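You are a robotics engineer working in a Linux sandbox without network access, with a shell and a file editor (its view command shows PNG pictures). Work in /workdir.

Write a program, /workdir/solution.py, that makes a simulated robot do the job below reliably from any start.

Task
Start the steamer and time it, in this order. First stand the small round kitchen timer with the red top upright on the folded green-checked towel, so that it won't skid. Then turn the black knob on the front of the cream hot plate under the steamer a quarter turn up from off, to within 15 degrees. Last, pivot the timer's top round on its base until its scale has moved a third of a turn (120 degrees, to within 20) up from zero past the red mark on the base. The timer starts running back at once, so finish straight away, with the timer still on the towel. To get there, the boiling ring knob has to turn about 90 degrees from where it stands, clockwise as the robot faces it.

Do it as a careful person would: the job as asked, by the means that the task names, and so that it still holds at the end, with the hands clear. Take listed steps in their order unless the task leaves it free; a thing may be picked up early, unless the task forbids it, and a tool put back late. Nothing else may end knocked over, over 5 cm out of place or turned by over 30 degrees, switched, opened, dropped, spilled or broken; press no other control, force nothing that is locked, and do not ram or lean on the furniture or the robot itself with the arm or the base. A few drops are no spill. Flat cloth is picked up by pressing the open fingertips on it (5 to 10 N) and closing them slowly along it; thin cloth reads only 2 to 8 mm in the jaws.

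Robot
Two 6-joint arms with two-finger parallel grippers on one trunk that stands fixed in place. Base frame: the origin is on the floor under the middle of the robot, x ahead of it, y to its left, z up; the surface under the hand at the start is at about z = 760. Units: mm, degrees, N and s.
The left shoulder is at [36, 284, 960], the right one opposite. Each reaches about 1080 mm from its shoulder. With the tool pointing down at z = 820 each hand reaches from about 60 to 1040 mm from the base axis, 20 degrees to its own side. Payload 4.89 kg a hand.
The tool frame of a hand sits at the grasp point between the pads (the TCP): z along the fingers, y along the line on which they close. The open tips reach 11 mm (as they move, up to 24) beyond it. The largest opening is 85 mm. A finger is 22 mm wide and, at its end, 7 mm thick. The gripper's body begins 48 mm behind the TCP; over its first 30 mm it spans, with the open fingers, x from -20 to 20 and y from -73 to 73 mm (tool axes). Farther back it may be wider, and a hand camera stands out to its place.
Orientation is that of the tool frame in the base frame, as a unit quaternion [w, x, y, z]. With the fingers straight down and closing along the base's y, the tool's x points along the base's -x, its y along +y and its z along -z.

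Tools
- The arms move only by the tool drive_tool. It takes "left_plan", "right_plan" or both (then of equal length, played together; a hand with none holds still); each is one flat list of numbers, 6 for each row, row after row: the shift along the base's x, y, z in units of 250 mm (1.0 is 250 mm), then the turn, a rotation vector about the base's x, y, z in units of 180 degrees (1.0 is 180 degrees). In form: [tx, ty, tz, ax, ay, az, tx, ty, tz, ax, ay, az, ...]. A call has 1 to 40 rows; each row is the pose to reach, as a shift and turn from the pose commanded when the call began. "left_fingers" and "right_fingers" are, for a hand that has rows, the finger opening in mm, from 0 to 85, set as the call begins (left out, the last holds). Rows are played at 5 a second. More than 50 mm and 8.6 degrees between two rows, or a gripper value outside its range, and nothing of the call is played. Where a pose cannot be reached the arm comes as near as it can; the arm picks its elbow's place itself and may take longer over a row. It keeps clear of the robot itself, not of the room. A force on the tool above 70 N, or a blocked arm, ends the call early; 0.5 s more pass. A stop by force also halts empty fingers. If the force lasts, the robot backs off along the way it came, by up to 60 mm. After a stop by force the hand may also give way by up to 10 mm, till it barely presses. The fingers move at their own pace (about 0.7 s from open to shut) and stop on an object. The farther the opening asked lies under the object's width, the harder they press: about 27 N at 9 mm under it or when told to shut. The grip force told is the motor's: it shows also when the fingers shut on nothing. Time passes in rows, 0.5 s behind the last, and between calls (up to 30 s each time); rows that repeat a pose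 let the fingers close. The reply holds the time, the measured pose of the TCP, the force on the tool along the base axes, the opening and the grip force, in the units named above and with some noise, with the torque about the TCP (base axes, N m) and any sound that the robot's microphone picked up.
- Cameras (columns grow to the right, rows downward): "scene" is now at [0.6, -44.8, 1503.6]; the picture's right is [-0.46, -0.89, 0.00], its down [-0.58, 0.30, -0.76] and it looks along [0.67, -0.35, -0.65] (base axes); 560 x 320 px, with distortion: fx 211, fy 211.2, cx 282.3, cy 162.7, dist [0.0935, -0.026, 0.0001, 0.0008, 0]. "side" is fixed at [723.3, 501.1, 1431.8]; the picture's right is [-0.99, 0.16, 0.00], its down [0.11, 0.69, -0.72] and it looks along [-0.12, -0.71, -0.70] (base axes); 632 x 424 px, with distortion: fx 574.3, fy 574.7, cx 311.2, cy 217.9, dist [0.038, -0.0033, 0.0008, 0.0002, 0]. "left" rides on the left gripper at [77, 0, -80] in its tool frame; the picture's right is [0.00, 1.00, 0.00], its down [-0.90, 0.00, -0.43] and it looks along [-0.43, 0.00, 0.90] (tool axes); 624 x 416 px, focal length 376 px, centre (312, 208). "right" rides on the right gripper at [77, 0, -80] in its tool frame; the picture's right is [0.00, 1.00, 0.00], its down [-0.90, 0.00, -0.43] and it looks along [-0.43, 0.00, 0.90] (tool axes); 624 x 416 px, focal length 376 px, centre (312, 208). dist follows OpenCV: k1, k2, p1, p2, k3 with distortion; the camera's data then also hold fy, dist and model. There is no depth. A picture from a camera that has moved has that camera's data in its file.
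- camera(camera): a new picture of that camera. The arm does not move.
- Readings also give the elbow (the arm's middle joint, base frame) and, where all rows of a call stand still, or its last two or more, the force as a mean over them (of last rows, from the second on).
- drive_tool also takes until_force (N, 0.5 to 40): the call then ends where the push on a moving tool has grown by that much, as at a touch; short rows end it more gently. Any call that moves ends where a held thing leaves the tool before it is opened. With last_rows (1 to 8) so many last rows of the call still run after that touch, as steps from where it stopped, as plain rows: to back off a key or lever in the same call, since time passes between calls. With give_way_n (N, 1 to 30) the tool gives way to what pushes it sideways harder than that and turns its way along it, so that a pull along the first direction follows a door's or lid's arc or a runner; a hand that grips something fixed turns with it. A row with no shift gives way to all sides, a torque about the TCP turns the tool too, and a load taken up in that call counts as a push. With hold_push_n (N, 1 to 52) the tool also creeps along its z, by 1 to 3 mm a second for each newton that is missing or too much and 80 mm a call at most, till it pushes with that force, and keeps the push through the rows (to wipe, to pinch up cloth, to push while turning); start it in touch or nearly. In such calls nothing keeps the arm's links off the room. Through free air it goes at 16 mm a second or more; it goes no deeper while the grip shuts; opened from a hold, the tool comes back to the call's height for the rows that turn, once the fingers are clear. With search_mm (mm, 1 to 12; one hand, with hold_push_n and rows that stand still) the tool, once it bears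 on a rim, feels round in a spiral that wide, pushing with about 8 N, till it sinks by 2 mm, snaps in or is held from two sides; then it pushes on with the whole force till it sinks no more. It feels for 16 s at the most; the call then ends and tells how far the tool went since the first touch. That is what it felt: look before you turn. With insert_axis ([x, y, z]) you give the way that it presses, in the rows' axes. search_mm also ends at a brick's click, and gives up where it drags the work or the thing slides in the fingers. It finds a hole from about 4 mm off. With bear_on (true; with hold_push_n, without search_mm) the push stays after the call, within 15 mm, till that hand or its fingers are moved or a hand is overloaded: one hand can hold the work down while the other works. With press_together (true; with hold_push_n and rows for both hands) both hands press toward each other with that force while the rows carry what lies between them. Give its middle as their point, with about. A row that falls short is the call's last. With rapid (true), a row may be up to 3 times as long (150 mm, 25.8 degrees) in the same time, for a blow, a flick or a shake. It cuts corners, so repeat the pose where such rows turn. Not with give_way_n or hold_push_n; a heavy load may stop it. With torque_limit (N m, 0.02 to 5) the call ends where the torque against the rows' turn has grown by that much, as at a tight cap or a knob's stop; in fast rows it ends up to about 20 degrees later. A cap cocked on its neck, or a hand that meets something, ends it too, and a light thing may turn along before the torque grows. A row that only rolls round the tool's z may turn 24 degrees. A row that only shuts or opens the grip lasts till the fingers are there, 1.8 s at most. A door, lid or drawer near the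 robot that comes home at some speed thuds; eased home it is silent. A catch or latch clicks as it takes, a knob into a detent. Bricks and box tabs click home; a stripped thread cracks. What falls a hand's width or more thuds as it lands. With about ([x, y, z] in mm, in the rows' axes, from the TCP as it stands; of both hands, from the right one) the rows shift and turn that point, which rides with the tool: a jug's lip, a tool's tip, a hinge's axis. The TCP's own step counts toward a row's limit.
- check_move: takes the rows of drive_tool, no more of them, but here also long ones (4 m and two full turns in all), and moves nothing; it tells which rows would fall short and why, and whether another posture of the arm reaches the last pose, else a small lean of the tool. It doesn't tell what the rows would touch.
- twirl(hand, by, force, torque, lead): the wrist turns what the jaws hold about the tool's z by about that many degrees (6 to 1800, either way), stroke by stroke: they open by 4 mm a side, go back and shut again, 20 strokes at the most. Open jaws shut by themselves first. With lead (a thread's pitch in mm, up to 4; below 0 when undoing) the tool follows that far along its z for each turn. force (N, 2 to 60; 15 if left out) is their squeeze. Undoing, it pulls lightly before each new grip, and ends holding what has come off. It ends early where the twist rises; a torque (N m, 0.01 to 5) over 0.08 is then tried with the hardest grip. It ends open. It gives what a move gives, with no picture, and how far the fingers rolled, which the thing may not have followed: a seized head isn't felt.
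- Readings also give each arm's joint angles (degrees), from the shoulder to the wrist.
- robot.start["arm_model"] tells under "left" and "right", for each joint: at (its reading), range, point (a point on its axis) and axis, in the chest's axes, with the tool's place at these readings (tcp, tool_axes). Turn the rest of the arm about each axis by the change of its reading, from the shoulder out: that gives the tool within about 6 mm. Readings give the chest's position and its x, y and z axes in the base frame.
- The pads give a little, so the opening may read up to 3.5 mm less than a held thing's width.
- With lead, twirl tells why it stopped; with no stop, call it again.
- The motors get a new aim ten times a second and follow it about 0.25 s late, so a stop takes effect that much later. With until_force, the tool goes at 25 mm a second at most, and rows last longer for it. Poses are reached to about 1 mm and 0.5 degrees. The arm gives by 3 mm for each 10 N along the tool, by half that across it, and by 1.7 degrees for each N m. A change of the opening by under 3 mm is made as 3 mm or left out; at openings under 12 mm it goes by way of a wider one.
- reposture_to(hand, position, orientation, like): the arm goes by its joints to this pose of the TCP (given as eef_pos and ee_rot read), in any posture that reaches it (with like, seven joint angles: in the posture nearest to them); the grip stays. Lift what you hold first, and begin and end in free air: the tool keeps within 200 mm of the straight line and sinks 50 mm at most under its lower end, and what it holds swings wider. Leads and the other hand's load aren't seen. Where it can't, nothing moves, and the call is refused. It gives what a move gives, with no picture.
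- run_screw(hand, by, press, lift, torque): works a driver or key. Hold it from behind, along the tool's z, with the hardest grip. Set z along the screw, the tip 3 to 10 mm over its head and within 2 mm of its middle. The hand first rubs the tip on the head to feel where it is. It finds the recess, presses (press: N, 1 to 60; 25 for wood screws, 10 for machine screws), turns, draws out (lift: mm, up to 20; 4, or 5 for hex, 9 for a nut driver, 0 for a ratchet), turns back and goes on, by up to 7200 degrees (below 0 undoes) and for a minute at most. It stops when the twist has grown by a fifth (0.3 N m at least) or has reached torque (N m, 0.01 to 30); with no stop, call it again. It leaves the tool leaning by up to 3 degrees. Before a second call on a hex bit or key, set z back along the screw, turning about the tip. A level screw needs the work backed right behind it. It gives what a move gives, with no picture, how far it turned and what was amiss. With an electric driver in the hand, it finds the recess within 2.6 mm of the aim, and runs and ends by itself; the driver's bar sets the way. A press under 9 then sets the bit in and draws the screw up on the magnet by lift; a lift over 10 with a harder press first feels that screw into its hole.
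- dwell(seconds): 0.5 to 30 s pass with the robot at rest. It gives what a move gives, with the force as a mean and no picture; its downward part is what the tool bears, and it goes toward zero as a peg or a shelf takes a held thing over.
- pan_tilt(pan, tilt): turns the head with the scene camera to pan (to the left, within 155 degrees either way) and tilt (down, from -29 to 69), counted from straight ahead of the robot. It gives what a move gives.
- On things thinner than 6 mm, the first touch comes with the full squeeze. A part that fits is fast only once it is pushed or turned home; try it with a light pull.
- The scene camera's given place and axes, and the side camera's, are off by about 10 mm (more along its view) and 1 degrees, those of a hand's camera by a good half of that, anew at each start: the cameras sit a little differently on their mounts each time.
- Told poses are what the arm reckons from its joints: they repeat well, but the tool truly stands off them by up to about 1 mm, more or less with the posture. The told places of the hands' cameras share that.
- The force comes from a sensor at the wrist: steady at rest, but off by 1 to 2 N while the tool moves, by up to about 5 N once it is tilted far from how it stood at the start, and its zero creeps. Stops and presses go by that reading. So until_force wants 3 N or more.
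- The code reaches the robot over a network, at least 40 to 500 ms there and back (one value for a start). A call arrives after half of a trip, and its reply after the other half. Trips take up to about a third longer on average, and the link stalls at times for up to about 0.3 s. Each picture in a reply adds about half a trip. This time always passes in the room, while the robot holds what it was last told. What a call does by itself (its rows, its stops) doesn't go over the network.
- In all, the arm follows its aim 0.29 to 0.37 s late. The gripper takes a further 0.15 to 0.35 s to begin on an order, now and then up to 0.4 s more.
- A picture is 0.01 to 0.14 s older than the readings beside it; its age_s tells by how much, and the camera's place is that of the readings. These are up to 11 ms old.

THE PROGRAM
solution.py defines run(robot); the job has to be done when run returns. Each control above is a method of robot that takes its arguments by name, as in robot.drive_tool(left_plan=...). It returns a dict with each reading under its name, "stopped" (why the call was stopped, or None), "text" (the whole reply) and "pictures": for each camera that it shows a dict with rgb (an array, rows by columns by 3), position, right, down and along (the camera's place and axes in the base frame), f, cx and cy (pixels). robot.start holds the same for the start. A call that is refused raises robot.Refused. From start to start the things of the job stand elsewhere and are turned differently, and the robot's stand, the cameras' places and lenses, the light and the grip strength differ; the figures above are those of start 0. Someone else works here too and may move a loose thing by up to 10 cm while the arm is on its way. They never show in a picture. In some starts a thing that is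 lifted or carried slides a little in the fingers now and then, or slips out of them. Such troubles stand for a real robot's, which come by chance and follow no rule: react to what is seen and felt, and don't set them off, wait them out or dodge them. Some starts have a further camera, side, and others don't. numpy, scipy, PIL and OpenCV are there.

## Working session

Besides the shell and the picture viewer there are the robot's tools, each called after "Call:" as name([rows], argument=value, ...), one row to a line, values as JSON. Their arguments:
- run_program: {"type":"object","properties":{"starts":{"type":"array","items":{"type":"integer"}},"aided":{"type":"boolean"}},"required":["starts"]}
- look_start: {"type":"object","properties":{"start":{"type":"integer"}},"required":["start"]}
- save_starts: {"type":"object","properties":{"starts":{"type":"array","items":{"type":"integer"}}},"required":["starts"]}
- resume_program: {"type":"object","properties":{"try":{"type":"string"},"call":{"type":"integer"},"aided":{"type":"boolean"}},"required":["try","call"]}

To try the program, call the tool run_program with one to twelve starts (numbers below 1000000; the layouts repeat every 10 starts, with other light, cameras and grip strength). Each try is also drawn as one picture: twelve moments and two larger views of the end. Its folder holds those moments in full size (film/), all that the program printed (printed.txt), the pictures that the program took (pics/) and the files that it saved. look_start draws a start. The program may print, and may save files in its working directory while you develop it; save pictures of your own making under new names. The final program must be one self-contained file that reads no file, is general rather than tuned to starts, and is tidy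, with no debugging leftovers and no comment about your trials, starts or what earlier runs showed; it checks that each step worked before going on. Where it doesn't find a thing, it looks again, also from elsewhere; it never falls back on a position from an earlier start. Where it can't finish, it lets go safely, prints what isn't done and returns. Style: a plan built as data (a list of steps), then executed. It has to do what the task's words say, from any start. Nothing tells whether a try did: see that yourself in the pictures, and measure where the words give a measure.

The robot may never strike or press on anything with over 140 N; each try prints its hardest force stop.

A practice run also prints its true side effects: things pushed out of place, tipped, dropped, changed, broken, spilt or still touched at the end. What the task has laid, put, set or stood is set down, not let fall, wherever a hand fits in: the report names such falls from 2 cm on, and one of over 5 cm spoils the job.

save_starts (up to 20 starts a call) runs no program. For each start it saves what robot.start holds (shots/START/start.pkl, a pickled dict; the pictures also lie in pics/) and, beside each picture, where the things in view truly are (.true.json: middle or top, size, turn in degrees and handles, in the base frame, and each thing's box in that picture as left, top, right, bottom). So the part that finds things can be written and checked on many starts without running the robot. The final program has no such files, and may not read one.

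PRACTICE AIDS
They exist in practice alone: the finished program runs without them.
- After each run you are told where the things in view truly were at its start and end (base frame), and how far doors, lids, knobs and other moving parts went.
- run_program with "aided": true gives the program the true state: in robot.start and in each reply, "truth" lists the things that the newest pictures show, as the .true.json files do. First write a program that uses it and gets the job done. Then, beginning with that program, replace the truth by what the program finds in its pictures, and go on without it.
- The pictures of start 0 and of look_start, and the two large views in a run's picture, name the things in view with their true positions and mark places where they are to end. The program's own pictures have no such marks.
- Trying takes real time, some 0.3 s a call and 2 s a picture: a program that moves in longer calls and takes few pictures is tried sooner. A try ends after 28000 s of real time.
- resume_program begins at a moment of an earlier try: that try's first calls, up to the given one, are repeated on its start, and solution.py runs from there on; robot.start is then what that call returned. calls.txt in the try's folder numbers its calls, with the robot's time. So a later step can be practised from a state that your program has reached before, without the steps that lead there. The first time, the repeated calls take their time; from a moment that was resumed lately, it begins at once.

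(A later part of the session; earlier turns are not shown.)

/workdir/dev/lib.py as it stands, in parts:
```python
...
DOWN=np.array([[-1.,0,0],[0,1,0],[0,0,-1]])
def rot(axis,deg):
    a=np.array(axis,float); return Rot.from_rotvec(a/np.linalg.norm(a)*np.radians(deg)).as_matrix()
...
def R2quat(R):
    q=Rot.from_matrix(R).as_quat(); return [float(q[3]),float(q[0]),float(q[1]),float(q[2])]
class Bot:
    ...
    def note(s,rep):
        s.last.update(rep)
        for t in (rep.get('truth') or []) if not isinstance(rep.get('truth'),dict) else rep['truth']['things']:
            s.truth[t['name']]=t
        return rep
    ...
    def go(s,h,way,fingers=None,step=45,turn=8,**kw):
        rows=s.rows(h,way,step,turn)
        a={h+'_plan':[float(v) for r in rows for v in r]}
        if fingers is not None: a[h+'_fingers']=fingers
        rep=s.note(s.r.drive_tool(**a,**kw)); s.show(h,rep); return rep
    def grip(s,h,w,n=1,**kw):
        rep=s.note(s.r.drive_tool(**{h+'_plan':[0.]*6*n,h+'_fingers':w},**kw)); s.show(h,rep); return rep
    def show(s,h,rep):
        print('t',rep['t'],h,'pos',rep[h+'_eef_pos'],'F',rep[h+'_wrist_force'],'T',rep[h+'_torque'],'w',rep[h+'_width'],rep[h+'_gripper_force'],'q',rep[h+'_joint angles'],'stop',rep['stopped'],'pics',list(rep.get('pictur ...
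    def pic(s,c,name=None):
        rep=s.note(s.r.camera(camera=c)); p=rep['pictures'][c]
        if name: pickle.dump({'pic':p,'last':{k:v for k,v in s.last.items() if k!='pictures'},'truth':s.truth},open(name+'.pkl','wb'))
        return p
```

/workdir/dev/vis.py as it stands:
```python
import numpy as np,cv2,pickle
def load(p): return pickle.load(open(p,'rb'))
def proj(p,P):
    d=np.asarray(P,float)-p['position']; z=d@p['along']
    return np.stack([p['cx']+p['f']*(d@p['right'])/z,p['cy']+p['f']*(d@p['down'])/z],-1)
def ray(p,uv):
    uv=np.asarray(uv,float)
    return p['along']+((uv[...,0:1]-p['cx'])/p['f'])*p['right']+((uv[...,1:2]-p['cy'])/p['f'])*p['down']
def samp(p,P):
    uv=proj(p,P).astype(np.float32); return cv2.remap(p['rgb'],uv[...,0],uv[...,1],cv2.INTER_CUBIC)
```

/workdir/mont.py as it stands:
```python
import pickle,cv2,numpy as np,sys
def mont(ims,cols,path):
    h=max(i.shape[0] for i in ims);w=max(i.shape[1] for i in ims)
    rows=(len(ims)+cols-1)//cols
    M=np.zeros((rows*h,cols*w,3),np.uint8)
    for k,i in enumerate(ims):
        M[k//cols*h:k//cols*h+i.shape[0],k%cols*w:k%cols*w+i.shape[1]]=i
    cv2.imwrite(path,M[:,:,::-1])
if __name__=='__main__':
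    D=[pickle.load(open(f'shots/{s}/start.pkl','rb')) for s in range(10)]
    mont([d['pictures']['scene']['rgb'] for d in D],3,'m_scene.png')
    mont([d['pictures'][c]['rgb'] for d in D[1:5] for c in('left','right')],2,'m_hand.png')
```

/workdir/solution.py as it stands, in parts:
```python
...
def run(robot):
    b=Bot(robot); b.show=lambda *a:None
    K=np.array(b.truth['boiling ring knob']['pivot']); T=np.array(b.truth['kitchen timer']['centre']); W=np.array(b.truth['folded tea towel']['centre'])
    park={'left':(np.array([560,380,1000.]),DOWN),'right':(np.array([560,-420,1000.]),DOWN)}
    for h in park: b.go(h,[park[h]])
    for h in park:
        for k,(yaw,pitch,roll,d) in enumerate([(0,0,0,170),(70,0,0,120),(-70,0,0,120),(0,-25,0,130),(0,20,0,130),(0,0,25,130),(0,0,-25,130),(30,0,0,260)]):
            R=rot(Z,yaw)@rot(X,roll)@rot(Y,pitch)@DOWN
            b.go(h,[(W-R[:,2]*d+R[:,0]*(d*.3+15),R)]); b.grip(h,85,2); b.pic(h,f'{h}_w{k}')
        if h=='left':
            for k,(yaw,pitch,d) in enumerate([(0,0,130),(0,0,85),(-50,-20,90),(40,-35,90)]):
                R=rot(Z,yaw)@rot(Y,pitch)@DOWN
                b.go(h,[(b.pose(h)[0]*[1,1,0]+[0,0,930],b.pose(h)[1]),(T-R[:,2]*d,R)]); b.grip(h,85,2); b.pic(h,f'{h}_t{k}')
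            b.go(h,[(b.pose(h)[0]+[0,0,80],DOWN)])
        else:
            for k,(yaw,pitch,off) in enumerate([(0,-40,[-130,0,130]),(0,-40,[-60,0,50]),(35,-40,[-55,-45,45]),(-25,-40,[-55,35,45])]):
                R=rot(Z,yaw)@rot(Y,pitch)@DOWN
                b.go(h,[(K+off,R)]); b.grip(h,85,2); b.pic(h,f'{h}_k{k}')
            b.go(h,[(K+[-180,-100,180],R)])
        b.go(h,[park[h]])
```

View /workdir/m.png

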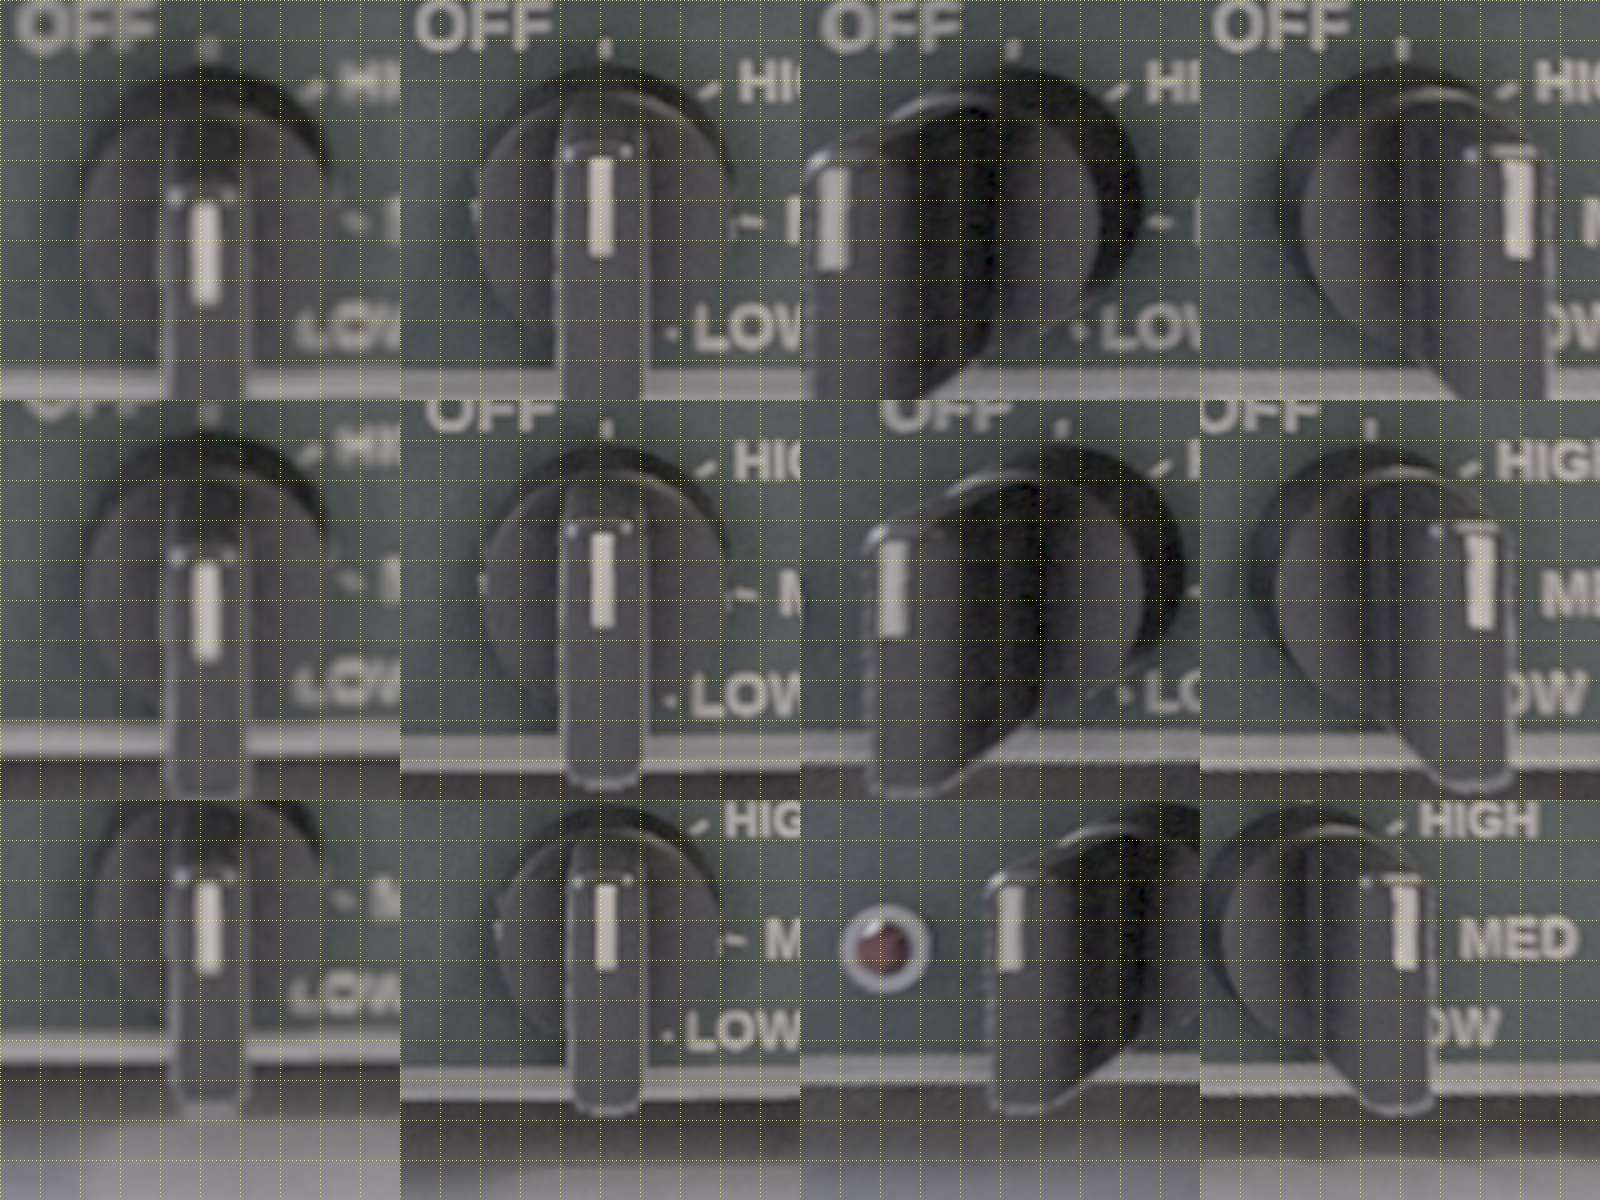

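View /workdir/m2.png

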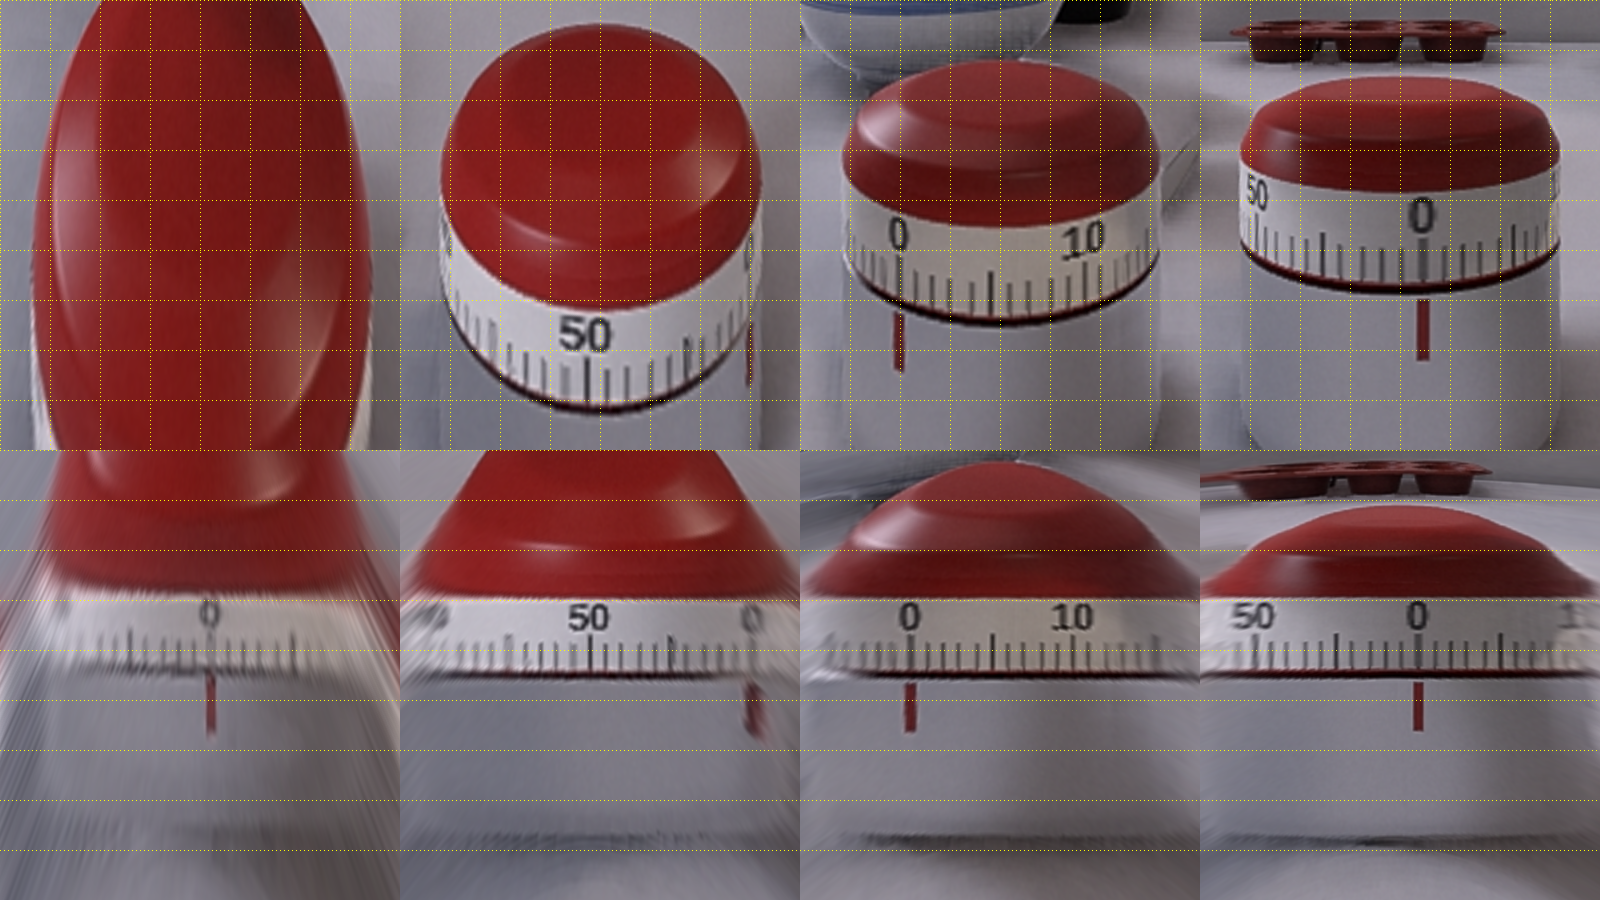

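```bash
cd /workdir; cat > t.py <<'E'
import sys; sys.path.insert(0,'dev')
from vis import *; from mont import mont
def projd(p,P):
    d=np.asarray(P,float)-p['position']; z=d@p['along']; x=d@p['right']/z; y=d@p['down']/z; r=x*x+y*y; k=1+p['dist'][0]*r+p['dist'][1]*r*r
    return np.stack([p['cx']+p['f']*x*k,p['cy']+p['fy']*y*k],-1)
ims=[]
for s in (2,5,15):
    d=load(f'shots/{s}/start.pkl'); p=d['pictures']['side']; T=np.array(d['left_eef_pos'])
    u,v=np.meshgrid(np.arange(-200,100,.6),np.arange(-40,360,.6))
    uv=projd(p,T+np.stack([u,0*u,320-v],-1)).astype(np.float32)
    im=cv2.remap(p['rgb'],uv[...,0],uv[...,1],cv2.INTER_CUBIC); im=(255*(im/255.)**0.6).astype(np.uint8)
    for g in np.arange(-200,100,20): im[::(2 if g%100==0 else 6),int((g+200)/.6)]=(255,255,0)
    for g in np.arange(-40,360,20): im[int((g+40)/.6),::(2 if (320-g)%100==0 else 6)]=(255,255,0)
    ims.append(im)
mont(ims,3,'m.png')
ims=[]
for s,cx in ((2,1060),(4,1110),(5,1160)):
    d=load(f'shots/{s}/start.pkl'); p=d['pictures']['side']
    im=cv2.resize(p['rgb'],None,fx=1.6,fy=1.6,interpolation=cv2.INTER_CUBIC); a=np.linspace(0,6.283,200)
    for r,z,c in ((180,858,(255,0,0)),(205,875,(0,255,0)),(215,900,(255,255,0)),(220,950,(0,255,255)),(226,1064,(255,0,255))):
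        uv=projd(p,np.c_[cx+r*np.cos(a),-160+r*np.sin(a),z+0*a])*1.6
        ok=(abs(uv)<1100).all(1)
        for q in uv[ok]: cv2.circle(im,tuple(q.astype(int)),1,c,-1)
    ims.append(im[:,:400] if s!=5 else im[:,600:])
mont(ims,3,'m2.png')
E
python3 t.py
```

```text
(no output)
```

View /workdir/m.png

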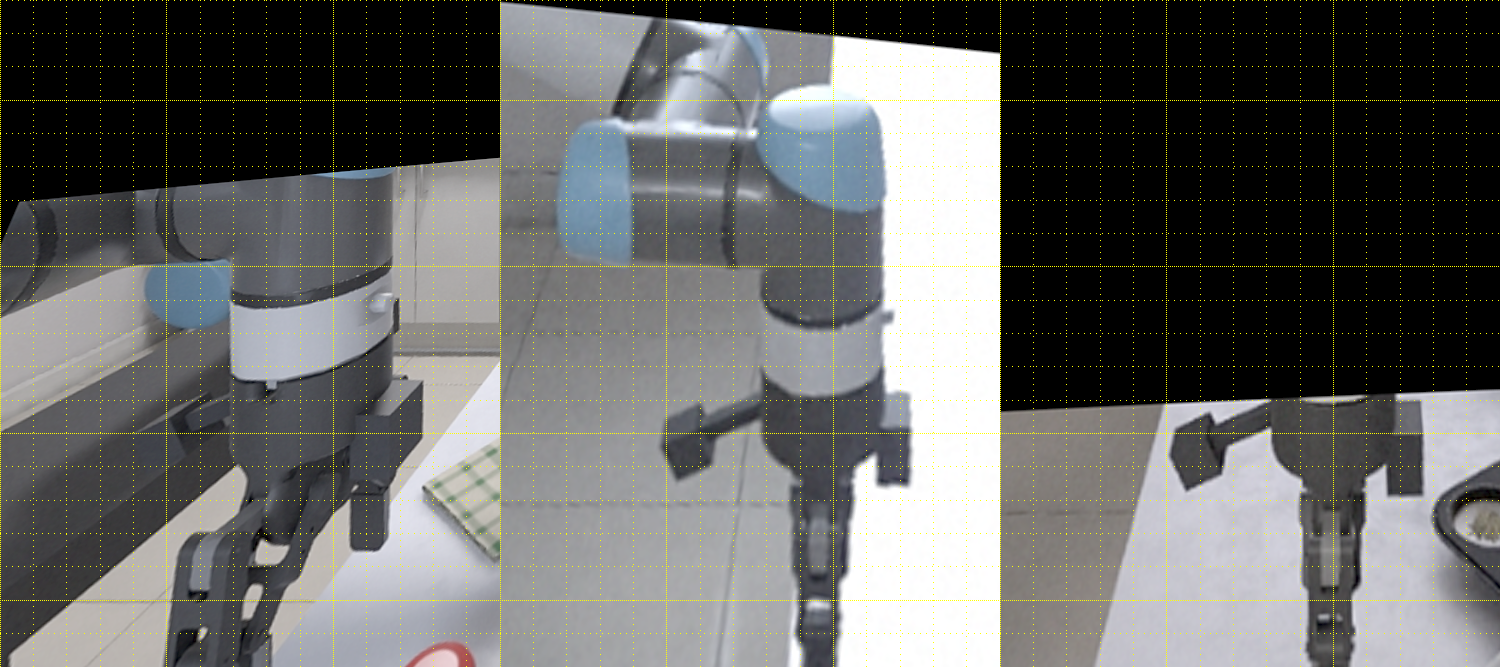

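View /workdir/m2.png

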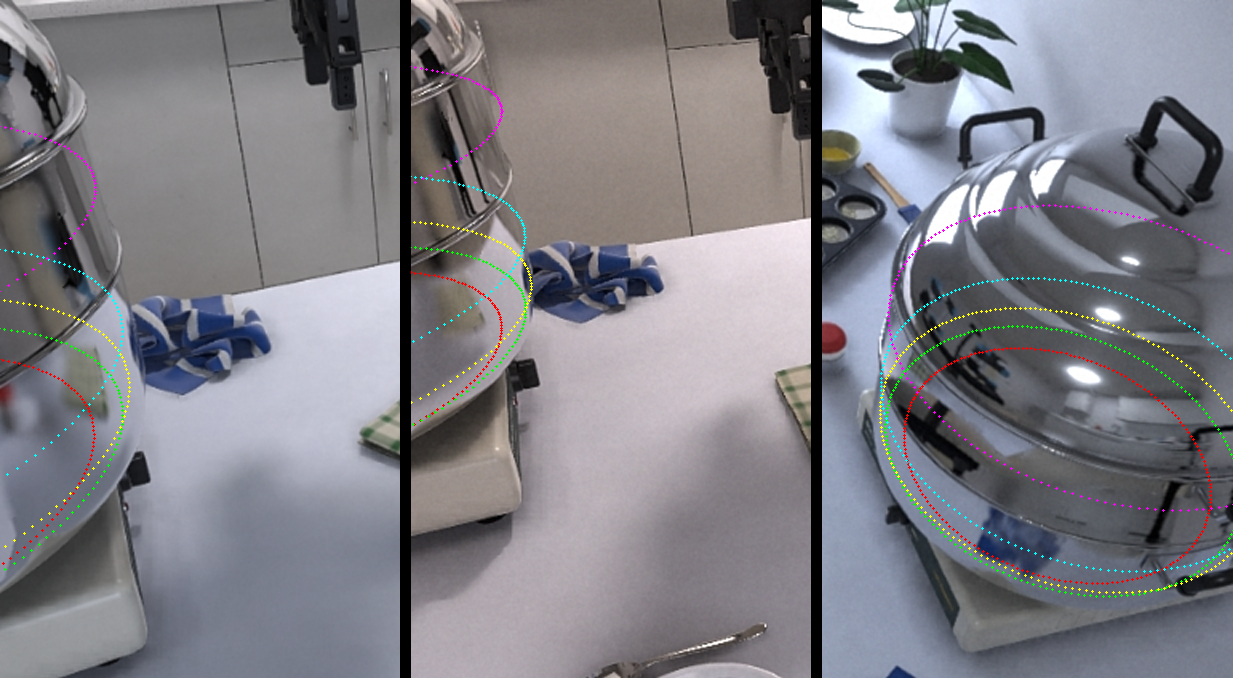

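```bash
cd /workdir; cat > dev/kin.py <<'E'
from scipy.optimize import least_squares
class Kin:
    def __init__(s,start,h):
        m=start['arm_model'][h]; s.q0=np.array(m['at']); s.P=np.array(m['point'])+start['chest position']; s.A=np.array(m['axis'])
        s.tcp=np.array(m['tcp'])+start['chest position']; s.R0=np.array(m['tool_axes']).T; s.rng=np.array(m['range'])
    def fk(s,q):
        R=np.eye(3); t=np.zeros(3); pts=[]; ax=[]
        for P,A,d in zip(s.P,s.A,np.radians(np.array(q)-s.q0)):
            pts.append(R@P+t); ax.append(R@A); Q=Rot.from_rotvec(A*d).as_matrix(); t=t+R@(P-Q@P); R=R@Q
        return R@s.tcp+t,R@s.R0,np.array(pts),np.array(ax)
    def ik(s,p,R,q):
        def f(v):
            a,B,_,_=s.fk(np.insert(v,2,0)); return np.r_[a-p,Rot.from_matrix(B@R.T).as_rotvec()*200]
        r=least_squares(f,np.delete(q,2)); return np.insert(r.x,2,0),np.linalg.norm(r.fun)
E
cat > t.py <<'E'
import sys; sys.path.insert(0,'dev')
exec(open('dev/lib.py').read()); exec(open('dev/kin.py').read())
d=pickle.load(open('shots/0/start.pkl','rb')); k=Kin(d,'right')
print(k.fk([12.5, 34.6, 0.0, 99.3, 177.9, 98.8, 9.1])[0])
def slant(el,az=0,roll=0): return rot(Z,az)@rot(Y,-(90-el))@DOWN@rot(Z,180+roll)
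qa,_=k.ik([480,-420,1050],DOWN,k.q0); print(qa)
qb,e=k.ik([620,-400,1050],slant(25),[0,0,0,110,0,-90,0]); print(qb,e)
for t in np.linspace(0,1,11):
    p,R,P,A=k.fk(qa+(qb-qa)*t); print(p,R[:,2],P[3],P[4],P[6])
for P in(879,979):
  for roll in(-90,0,90):
    q,e=k.ik([P-35,-160,807],slant(25,0,roll),[0,0,0,110,0,-90,0]); print(q,e,k.fk(q)[2][3:].ravel())
E
python3 t.py
```

```text
[ 782.7 -160.4  935.5]
[-18.6 -11.5   0.  113.9 102.5  90.  -18.6]
[-19.7  -0.9   0.  112.3  -4.9 -72.2  -8.6] 1.020364283384256e-12
[ 480. -420. 1050.] [ 0. -0. -1.] [ -18.  -386.5 1376.7] [ 344.8 -508.5 1292.1] [ 480.  -420.1 1192.1]
[ 461.3 -343.1 1039.8] [-0.1  0.3 -0.9] [ -10.7 -388.8 1378.2] [ 350.6 -511.1 1287.6] [ 474.7 -389.6 1173.4]
[ 449.7 -274.2 1055.8] [-0.1  0.6 -0.8] [  -3.3 -391.1 1379.5] [ 356.3 -513.7 1283. ] [ 470.  -361.6 1165.9]
[ 453.2 -221.2 1089.9] [-0.1  0.8 -0.5] [   4.1 -393.5 1380.7] [ 362.  -516.3 1278.3] [ 469.4 -339.5 1166.8]
[ 475.1 -189.8 1130.2] [ 0.   1.  -0.3] [  11.5 -395.9 1381.8] [ 367.6 -518.9 1273.4] [ 474.5 -325.7 1171.6]
[ 513.  -182.5 1163.8] [ 0.2  1.  -0.1] [  18.9 -398.4 1382.7] [ 373.1 -521.5 1268.5] [ 484.6 -321.2 1175.3]
[ 559.6 -198.5 1180.2] [0.4 0.9 0. ] [  26.3 -400.9 1383.4] [ 378.5 -524.2 1263.4] [ 497.1 -325.9 1173.9]
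[ 604.  -234.2 1173.7] [0.7 0.7 0.1] [  33.7 -403.4 1384.1] [ 383.9 -526.8 1258.2] [ 507.8 -338.5 1165.2]
[ 634.4 -284.  1144.7] [ 0.9  0.5 -0. ] [  41.1 -406.  1384.6] [ 389.1 -529.3 1252.9] [ 512.4 -356.6 1149.6]
[ 641.4 -341.3 1099.8] [ 0.9  0.3 -0.2] [  48.5 -408.6 1384.9] [ 394.3 -531.9 1247.4] [ 507.4 -377.9 1129.7]
[ 620. -400. 1050.] [ 0.9  0.  -0.4] [  55.9 -411.2 1385.1] [ 399.4 -534.5 1241.9] [ 491.2 -399.9 1110. ]
[  12.3   51.1    0.    74.4    9.9 -101.1  -84.8] 8.413976097262266e-13 [ 381.6 -342.9 1226.9  693.6 -275.   999.5  666.6 -150.9  999.5  715.2 -160.   867. ]
[  12.3   51.1    0.    74.3    9.9 -101.1    5.2] 5.305733685233303e-13 [ 381.6 -342.8 1226.9  693.6 -274.9  999.5  666.6 -150.8  999.5  715.2 -159.9  867. ]
[  12.3   51.1    0.    74.3    9.9 -101.1   95.2] 1.0254351460290142e-12 [ 381.6 -342.9 1226.9  693.7 -274.9  999.6  666.7 -150.8  999.6  715.2 -160.   867.1]
[ 10.5  63.7   0.   48.5  -3.1 -99.5 -85.5] 2.693719652188887e-10 [ 433.2 -343.5 1148.2  789.9 -277.1  999.6  766.7 -152.2  999.6  815.2 -160.   867. ]
[ 10.5  63.7   0.   48.5  -3.1 -99.5   4.5] 2.561108866692081e-10 [ 433.2 -343.4 1148.1  789.9 -277.   999.6  766.7 -152.1  999.6  815.2 -159.9  867. ]
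[ 10.5  63.7   0.   48.5  -3.1 -99.5  94.5] 6.213122280990836e-10 [ 433.2 -343.4 1148.1  790.  -277.   999.7  766.7 -152.1  999.7  815.2 -160.   867.1]
```

```bash
cd /workdir; cat > dev/e3.py <<'E'
def slant(el,az=0,roll=0): return rot(Z,az)@rot(Y,-(90-el))@DOWN@rot(Z,180+roll)
def tr(b,c):
    b.pic(c); t=b.truth
    print('   TRUTH timer',t['kitchen timer']['centre'],t['kitchen timer']['yaw'],t['kitchen timer']['tilt'],'dial',t['dial']['now'],'knob',t['boiling ring knob']['now'],'towel',t['folded tea towel']['centre'],t['folded tea towel']['yaw'])
def run(robot):
    b=Bot(robot)
    P=np.array(b.truth['boiling ring knob']['pivot']); T=np.array(b.truth['kitchen timer']['centre']); W=np.array(b.truth['folded tea towel']['centre'])
    b.go('right',[([480,-420,1050],DOWN)])
    b.go('left',[([*T[:2],900],DOWN),([*T[:2],797],DOWN)]); b.grip('left',0); tr(b,'left')
    b.go('left',[([*T[:2],822],DOWN),([*W[:2],822],DOWN)],step=25); tr(b,'left')
    b.go('left',[([*W[:2],795],DOWN)],until_force=4); tr(b,'left')
    b.grip('left',85); b.go('left',[([*W[:2],900],DOWN)]); tr(b,'left')
    b.go('left',[([520,300,1000],DOWN)])
    rep=b.note(robot.reposture_to(hand='right',position=[620,-400,1050],orientation=R2quat(slant(25)),like=[-19.7,-.9,0,112,-5,-72,-8.6])); b.show('right',rep)
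    R=slant(25); G=P+[-35,0,3]
    b.go('right',[(G-R[:,2]*70+[0,0,70],R),(G-R[:,2]*70,R)]); tr(b,'right'); b.pic('side')
    b.go('right',[(G-R[:,2]*30,R)],fingers=25); tr(b,'right')
    b.go('right',[(G,R)],until_force=5); tr(b,'right'); b.pic('side')
    b.grip('right',14); tr(b,'right')
    for a in (15,30,45,60,75,90):
        b.go('right',[(G,slant(25,0,a))]); tr(b,'right')
    b.pic('side')
    b.grip('right',25); b.go('right',[(G-R[:,2]*50,slant(25,0,90))]); tr(b,'right')
    b.go('right',[(G-R[:,2]*70+[0,0,70],slant(25,0,90)),([620,-400,1050],slant(25))])
    T=np.array(b.truth['kitchen timer']['centre']); R=rot(Z,60)@DOWN
    b.go('left',[([*T[:2],930],R),([*T[:2],827],R)]); b.grip('left',0); tr(b,'left')
    for a in (50,30,0,-30,-60):
        b.go('left',[([*T[:2],827],rot(Z,a)@DOWN)]); tr(b,'left')
    b.grip('left',85); b.go('left',[([*T[:2],930],rot(Z,-60)@DOWN)]); tr(b,'left')
    robot.dwell(seconds=20); tr(b,'left')
E
cat dev/lib.py dev/e3.py > solution.py
```

```text
(no output)
```

Call:
run_program(starts=[3], aided=true)

```text
start 3: the program ran to its end; ended at 96 s after 58 calls; force stops 0; side effects: none; picture: runs/005_start3/film.png
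truly, at the start (base frame, mm): kitchen timer middle [709.0, 191.0, 777.0], turned -81.0 degrees; folded tea towel middle [617.0, 33.0, 768.0], turned 121.0 degrees; boiling ring knob middle [920.0, -160.0, 805.0], turned to 0.0 degrees (shut 0.0, open 165.0); dial middle [709.0, 191.0, 808.0], turned to 0.0 degrees (shut 0.0, open 355.0); dish cloth middle [844.0, -429.0, 774.0], its own corners [[758.0, -464.0, 761.0], [858.0, -326.0, 762.0], [944.0, -397.0, 761.0], [768.0, -528.0, 762.0]], 33% lying open; cheese bowl middle [835.0, 348.0, 794.0], turned -50.0 degrees; teaspoon middle [835.0, 215.0, 767.0], turned 7.0 degrees; lower steamer tray middle [1110.0, -160.0, 1090.0], turned -90.0 degrees; steamer pot middle [1110.0, -160.0, 961.0], turned -90.0 degrees
truly, at the end (base frame, mm): kitchen timer middle [627.0, 39.0, 794.0], turned 159.0 degrees; folded tea towel middle [617.0, 33.0, 768.0], turned 121.0 degrees; boiling ring knob middle [920.0, -160.0, 805.0], turned to 90.3 degrees (shut 0.0, open 165.0); dial middle [627.0, 39.0, 824.0], turned to 0.3 degrees (shut 0.0, open 355.0); teaspoon middle [835.0, 215.0, 767.0], turned 7.0 degrees; dish cloth middle [844.0, -429.0, 774.0], its own corners [[758.0, -464.0, 761.0], [858.0, -326.0, 762.0], [944.0, -397.0, 761.0], [768.0, -528.0, 762.0]], 33% lying open; cheese bowl middle [835.0, 348.0, 794.0], turned -50.0 degrees
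truly, parts that move: boiling ring knob turns from 0 (shut) to 165 (open) degrees: 0 at the start, 0 to 90.3 on the way, 90.3 at the end; dial turns from 0 (shut) to 355 (open) degrees: 0 at the start, 0 to 0.3 on the way, 0.3 at the end
4] T [-0.12, 0.08, -0.22] w 25.2 0.0 q [11.9, 51.1, 0.0, 71.2, 4.8, -101.5, 95.6] stop None pics []
   TRUTH timer [617.0, 33.0, 794.0] -81.0 0 dial 0.1 knob 90.3 towel [617.0, 33.0, 768.0] 121.0
t 53.9 right pos [619.9, -400.3, 1050.0] F [2.5, 2.3, -0.4] T [-0.15, 0.1, -0.33] w 25.2 0.1 q [-19.9, -0.9, 0.0, 112.4, -4.8, -72.0, -9.0] stop None pics []
t 57.1 left pos [616.9, 32.9, 827.2] F [-0.1, 0.0, 0.2] T [0.02, -0.01, 0.02] w 85.2 0.1 q [23.5, 36.2, 0.0, 90.4, 126.5, 90.3, 83.5] stop None pics []
t 59.4 left pos [616.9, 32.8, 827.6] F [-0.1, 0.2, 0.3] T [-0.01, 0.0, -0.01] w 61.6 32.8 q [23.5, 36.1, 0.0, 90.5, 126.5, 90.3, 83.5] stop None pics []
   TRUTH timer [617.0, 33.0, 794.0] -81.0 0 dial 0.1 knob 90.3 towel [617.0, 33.0, 768.0] 121.0
t 61.2 left pos [617.1, 33.0, 827.7] F [-1.8, -1.0, 2.3] T [0.17, 0.02, 0.08] w 61.6 32.2 q [23.4, 36.1, 0.0, 90.5, 126.6, 90.2, 73.5] stop None pics []
   TRUTH timer [617.0, 33.0, 794.0] -91.0 0 dial 0.1 knob 90.3 towel [617.0, 33.0, 768.0] 121.0
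t 63.3 left pos [616.7, 33.3, 827.7] F [-3.3, -0.9, 5.6] T [0.14, 0.04, 0.1] w 61.6 32.0 q [23.3, 36.1, 0.0, 90.5, 126.4, 89.7, 53.4] stop None pics []
   TRUTH timer [617.0, 33.0, 794.0] -111.0 0 dial 0.1 knob 90.3 towel [617.0, 33.0, 768.0] 121.0
t 65.5 left pos [617.6, 33.5, 827.5] F [-3.1, 1.6, 6.6] T [0.01, -0.06, 0.06] w 61.6 31.9 q [23.4, 36.2, 0.0, 90.3, 126.4, 90.1, 23.3] stop None pics []
   TRUTH timer [618.0, 34.0, 794.0] -141.0 0 dial 0.2 knob 90.3 towel [617.0, 33.0, 768.0] 121.0
t 67.7 left pos [617.1, 32.8, 827.6] F [-1.6, 2.4, 7.9] T [0.17, -0.01, 0.14] w 61.6 33.0 q [23.4, 36.0, 0.0, 90.8, 127.2, 90.0, -6.3] stop None pics []
   TRUTH timer [617.0, 33.0, 794.0] -170.0 0 dial 0.2 knob 90.3 towel [617.0, 33.0, 768.0] 121.0
t 69.8 left pos [617.5, 33.5, 827.7] F [-0.7, 2.9, 8.8] T [0.06, -0.24, 0.16] w 61.6 32.3 q [23.4, 36.1, 0.0, 90.4, 126.5, 90.1, -36.8] stop None pics []
   TRUTH timer [618.0, 34.0, 794.0] 159.0 0 dial 0.3 knob 90.3 towel [617.0, 33.0, 768.0] 121.0
t 72.5 left pos [617.4, 33.6, 827.7] F [-0.1, 0.4, 0.1] T [-0.05, 0.0, 0.02] w 85.2 0.0 q [23.4, 36.1, 0.0, 90.5, 126.6, 90.1, -37.0] stop None pics []
t 74.0 left pos [616.5, 32.3, 926.9] F [-0.1, 0.2, -0.5] T [-0.03, 0.02, 0.0] w 85.2 0.0 q [23.4, 29.4, 0.0, 84.8, 113.8, 89.8, -36.6] stop None pics []
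   TRUTH timer [627.0, 39.0, 794.0] 159.0 0 dial 0.3 knob 90.3 towel [617.0, 33.0, 768.0] 121.0
   TRUTH timer [627.0, 39.0, 794.0] 159.0 0 dial 0.3 knob 90.3 towel [617.0, 33.0, 768.0] 121.0
```

```bash
cd /workdir; head -44 runs/005_start3/printed.txt | sed 's/ q \[.*\] stop/ stop/; s/ pics \[\]//; s/towel.*//'; ls runs/005_start3/pics | grep png | tr '\n' ' '
```

```text
t 2.3 right pos [479.5, -419.5, 1049.1] F [0.5, -0.1, 0.0] T [0.01, 0.07, -0.01] w 85.2 0.0 stop None
t 4.8 left pos [709.0, 191.1, 797.0] F [-0.5, -0.1, 0.2] T [0.01, -0.07, 0.01] w 85.2 0.0 stop None
t 7.0 left pos [709.0, 191.2, 797.3] F [-0.3, 0.3, 0.4] T [-0.01, -0.05, 0.02] w 61.2 32.7 stop None
   TRUTH timer [709.0, 191.0, 777.0] -81.0 0 dial -0.0 knob 0.0 
t 10.2 left pos [617.3, 32.5, 821.7] F [0.0, 0.1, -1.8] T [-0.01, 0.02, 0.05] w 61.2 32.6 stop None
   TRUTH timer [617.0, 33.0, 802.0] -81.0 0 dial 0.1 knob 0.0 
t 12.2 left pos [617.1, 32.9, 813.6] F [-0.2, -0.3, -1.7] T [0.05, -0.03, 0.06] w 61.2 32.3 stop stopped in row 1 (left hand): the force on the tool changed by as much as was asked; the commanded pose now lies on the row's line, as far along as the tool got
   TRUTH timer [617.0, 33.0, 794.0] -81.0 0 dial 0.1 knob 0.0 
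t 14.4 left pos [617.2, 32.9, 813.6] F [-0.2, 0.4, 0.0] T [-0.04, -0.03, 0.04] w 85.2 0.1 stop None
t 15.8 left pos [616.9, 33.0, 900.0] F [-0.2, 0.6, -0.9] T [-0.06, -0.02, -0.02] w 85.2 0.1 stop None
   TRUTH timer [617.0, 33.0, 794.0] -81.0 0 dial 0.1 knob 0.0 
t 18.5 left pos [519.8, 300.2, 1000.0] F [-0.4, 0.1, 0.2] T [-0.01, -0.04, 0.04] w 85.2 0.0 stop None
t 22.8 right pos [620.0, -400.1, 1050.1] F [2.4, 2.0, 0.1] T [-0.18, 0.16, -0.27] w 85.2 0.0 stop None
t 25.8 right pos [830.2, -159.3, 837.3] F [2.6, 2.1, 0.2] T [-0.16, 0.18, -0.27] w 85.2 0.0 stop None
   TRUTH timer [617.0, 33.0, 794.0] -81.0 0 dial 0.1 knob 0.0 
t 28.5 right pos [867.2, -160.6, 820.6] F [2.2, 1.7, -0.6] T [-0.12, 0.05, -0.23] w 24.8 0.1 stop None
   TRUTH timer [617.0, 33.0, 794.0] -81.0 0 dial 0.1 knob 0.0 
t 31.1 right pos [893.5, -159.8, 808.1] F [1.8, 2.1, 0.3] T [-0.16, 0.14, -0.29] w 24.8 0.0 stop None
   TRUTH timer [617.0, 33.0, 794.0] -81.0 0 dial 0.1 knob 0.0 
t 33.8 right pos [893.5, -159.8, 808.2] F [2.0, 1.8, 0.2] T [-0.13, 0.15, -0.26] w 14.0 0.1 stop None
   TRUTH timer [617.0, 33.0, 794.0] -81.0 0 dial 0.1 knob 0.0 
t 35.6 right pos [894.0, -160.1, 807.8] F [-0.7, 3.1, -1.0] T [-0.22, 0.13, -0.2] w 14.4 1.6 stop None
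   TRUTH timer [617.0, 33.0, 794.0] -81.0 0 dial 0.1 knob 2.8 
t 37.5 right pos [893.4, -158.7, 808.7] F [-2.3, 4.9, -0.6] T [-0.14, 0.03, -0.16] w 14.8 2.2 stop None
   TRUTH timer [617.0, 33.0, 794.0] -81.0 0 dial 0.1 knob 20.5 
t 39.3 right pos [893.3, -158.4, 809.1] F [-4.5, 7.2, 1.7] T [-0.1, -0.01, -0.04] w 14.4 1.6 stop None
   TRUTH timer [617.0, 33.0, 794.0] -81.0 0 dial 0.1 knob 46.1 
t 41.1 right pos [893.4, -157.7, 810.1] F [-4.2, 13.1, 5.1] T [-0.11, -0.15, 0.03] w 15.2 4.7 stop None
   TRUTH timer [617.0, 33.0, 794.0] -81.0 0 dial 0.1 knob 62.7 
t 42.9 right pos [893.8, -158.8, 811.0] F [-6.4, 14.6, 11.7] T [-0.06, -0.16, 0.09] w 15.6 5.2 stop None
   TRUTH timer [617.0, 33.0, 794.0] -81.0 0 dial 0.1 knob 76.6 
t 44.7 right pos [894.5, -160.1, 811.5] F [-7.8, 14.6, 17.2] T [-0.11, -0.37, -0.01] w 16.0 6.7 stop None
   TRUTH timer [617.0, 33.0, 794.0] -81.0 0 dial 0.1 knob 90.1 
t 48.0 right pos [894.0, -160.5, 811.9] F [-0.1, 1.4, -0.3] T [-0.17, 0.13, -0.33] w 25.2 0.0 stop None
t 49.5 right pos [851.0, -166.0, 819.1] F [2.3, 1.6, -0.4] T [-0.12, 0.08, -0.22] w 25.2 0.0 stop None
   TRUTH timer [617.0, 33.0, 794.0] -81.0 0 dial 0.1 knob 90.3 
t 53.9 right pos [619.9, -400.3, 1050.0] F [2.5, 2.3, -0.4] T [-0.15, 0.1, -0.33] w 25.2 0.1 stop None
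t 57.1 left pos [616.9, 32.9, 827.2] F [-0.1, 0.0, 0.2] T [0.02, -0.01, 0.02] w 85.2 0.1 stop None
t 59.4 left pos [616.9, 32.8, 827.6] F [-0.1, 0.2, 0.3] T [-0.01, 0.0, -0.01] w 61.6 32.8 stop None
   TRUTH timer [617.0, 33.0, 794.0] -81.0 0 dial 0.1 knob 90.3 
t 61.2 left pos [617.1, 33.0, 827.7] F [-1.8, -1.0, 2.3] T [0.17, 0.02, 0.08] w 61.6 32.2 stop None
   TRUTH timer [617.0, 33.0, 794.0] -91.0 0 dial 0.1 knob 90.3 
t 63.3 left pos [616.7, 33.3, 827.7] F [-3.3, -0.9, 5.6] T [0.14, 0.04, 0.1] w 61.6 32.0 stop None
   TRUTH timer [617.0, 33.0, 794.0] -111.0 0 dial 0.1 knob 90.3 
000_left.png 000_right.png 000_scene.png 000_side.png 005_left.png 007_left.png 010_left.png 013_left.png 019_right.png 020_side.png 022_right.png 025_right.png 026_side.png 028_right.png 030_right.png 033_right.png 035_right.png 037_right.png 040_right.png 042_right.png 043_side.png 047_right.png 053_left.png 055_left.png 057_left.png 060_left.png 062_left.png 064_left.png 068_left.png 071_left.png 
```

```bash
cd /workdir; cat > pm.py <<'E'
import sys,cv2
from mont import mont
d=sys.argv[1]; cols=int(sys.argv[2]); sc=float(sys.argv[3])
import glob
ims=[]
for n in sys.argv[4:]:
    f=glob.glob(f'{d}/pics/{n}*.png')[0]; ims.append(cv2.resize(cv2.imread(f)[:,:,::-1],None,fx=sc,fy=sc,interpolation=cv2.INTER_AREA))
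mont(ims,cols,'m.png')
E
python3 pm.py runs/005_start3 3 0.8 005 010 013 019 025 026 042 043 047 053 064 068
```

```text
(no output)
```

View /workdir/m.png

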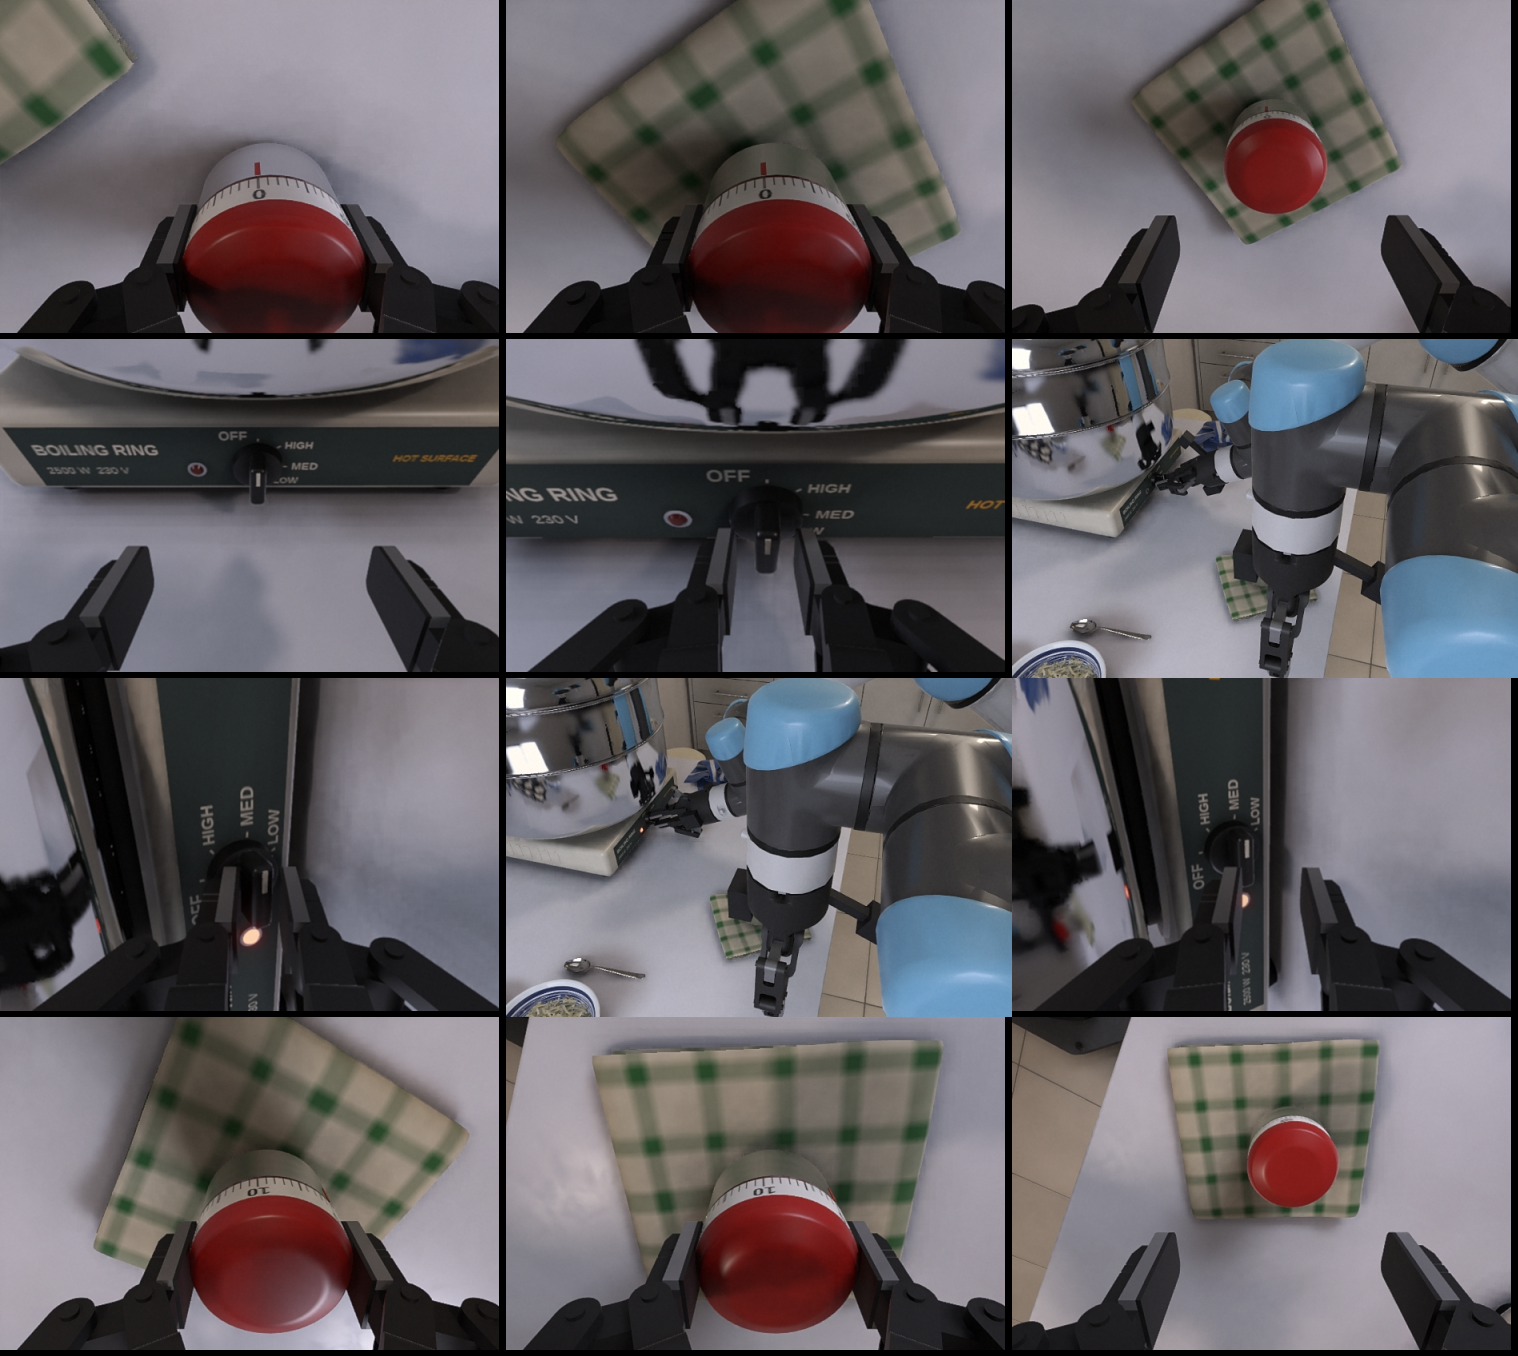

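```bash
cd /workdir; grep -n "53\.\|57\." runs/005_start3/calls.txt; cat > dev/e4.py <<'E'
def tr(b,c):
    b.pic(c); t=b.truth
    print('   TRUTH timer',t['kitchen timer']['centre'],t['kitchen timer']['yaw'],t['kitchen timer']['tilt'],'dial',t['dial']['now'],'towel',t['folded tea towel']['centre'],t['folded tea towel']['yaw'])
def run(robot):
    b=Bot(robot)
    b.show=lambda h,rep:print('t',rep['t'],rep[h+'_eef_pos'],'F',rep[h+'_wrist_force'],'T',rep[h+'_torque'],'w',rep[h+'_width'],rep[h+'_gripper_force'],rep['stopped'],[l for l in rep['text'].split('\n') if 'sound' in l or 'hear' in l])
    T=np.array([617,33.]); R=rot(Z,100)@DOWN; z=836
    b.go('left',[([*T[:2],930],R),([*T[:2],z],R)]); b.grip('left',0); tr(b,'left')
    for a in (90,70,30,-20):
        b.go('left',[([*T[:2],z],rot(Z,a)@DOWN)]); tr(b,'left')
    b.grip('left',85); tr(b,'left'); b.go('left',[([*T[:2],930],rot(Z,-20)@DOWN)]); tr(b,'left')
    print(robot.dwell(seconds=30)['text'][-200:]); tr(b,'left')
E
cat dev/lib.py dev/e4.py > solution.py
```

```text
40:40 53.9 s drive_tool
41:41 57.1 s drive_tool
```

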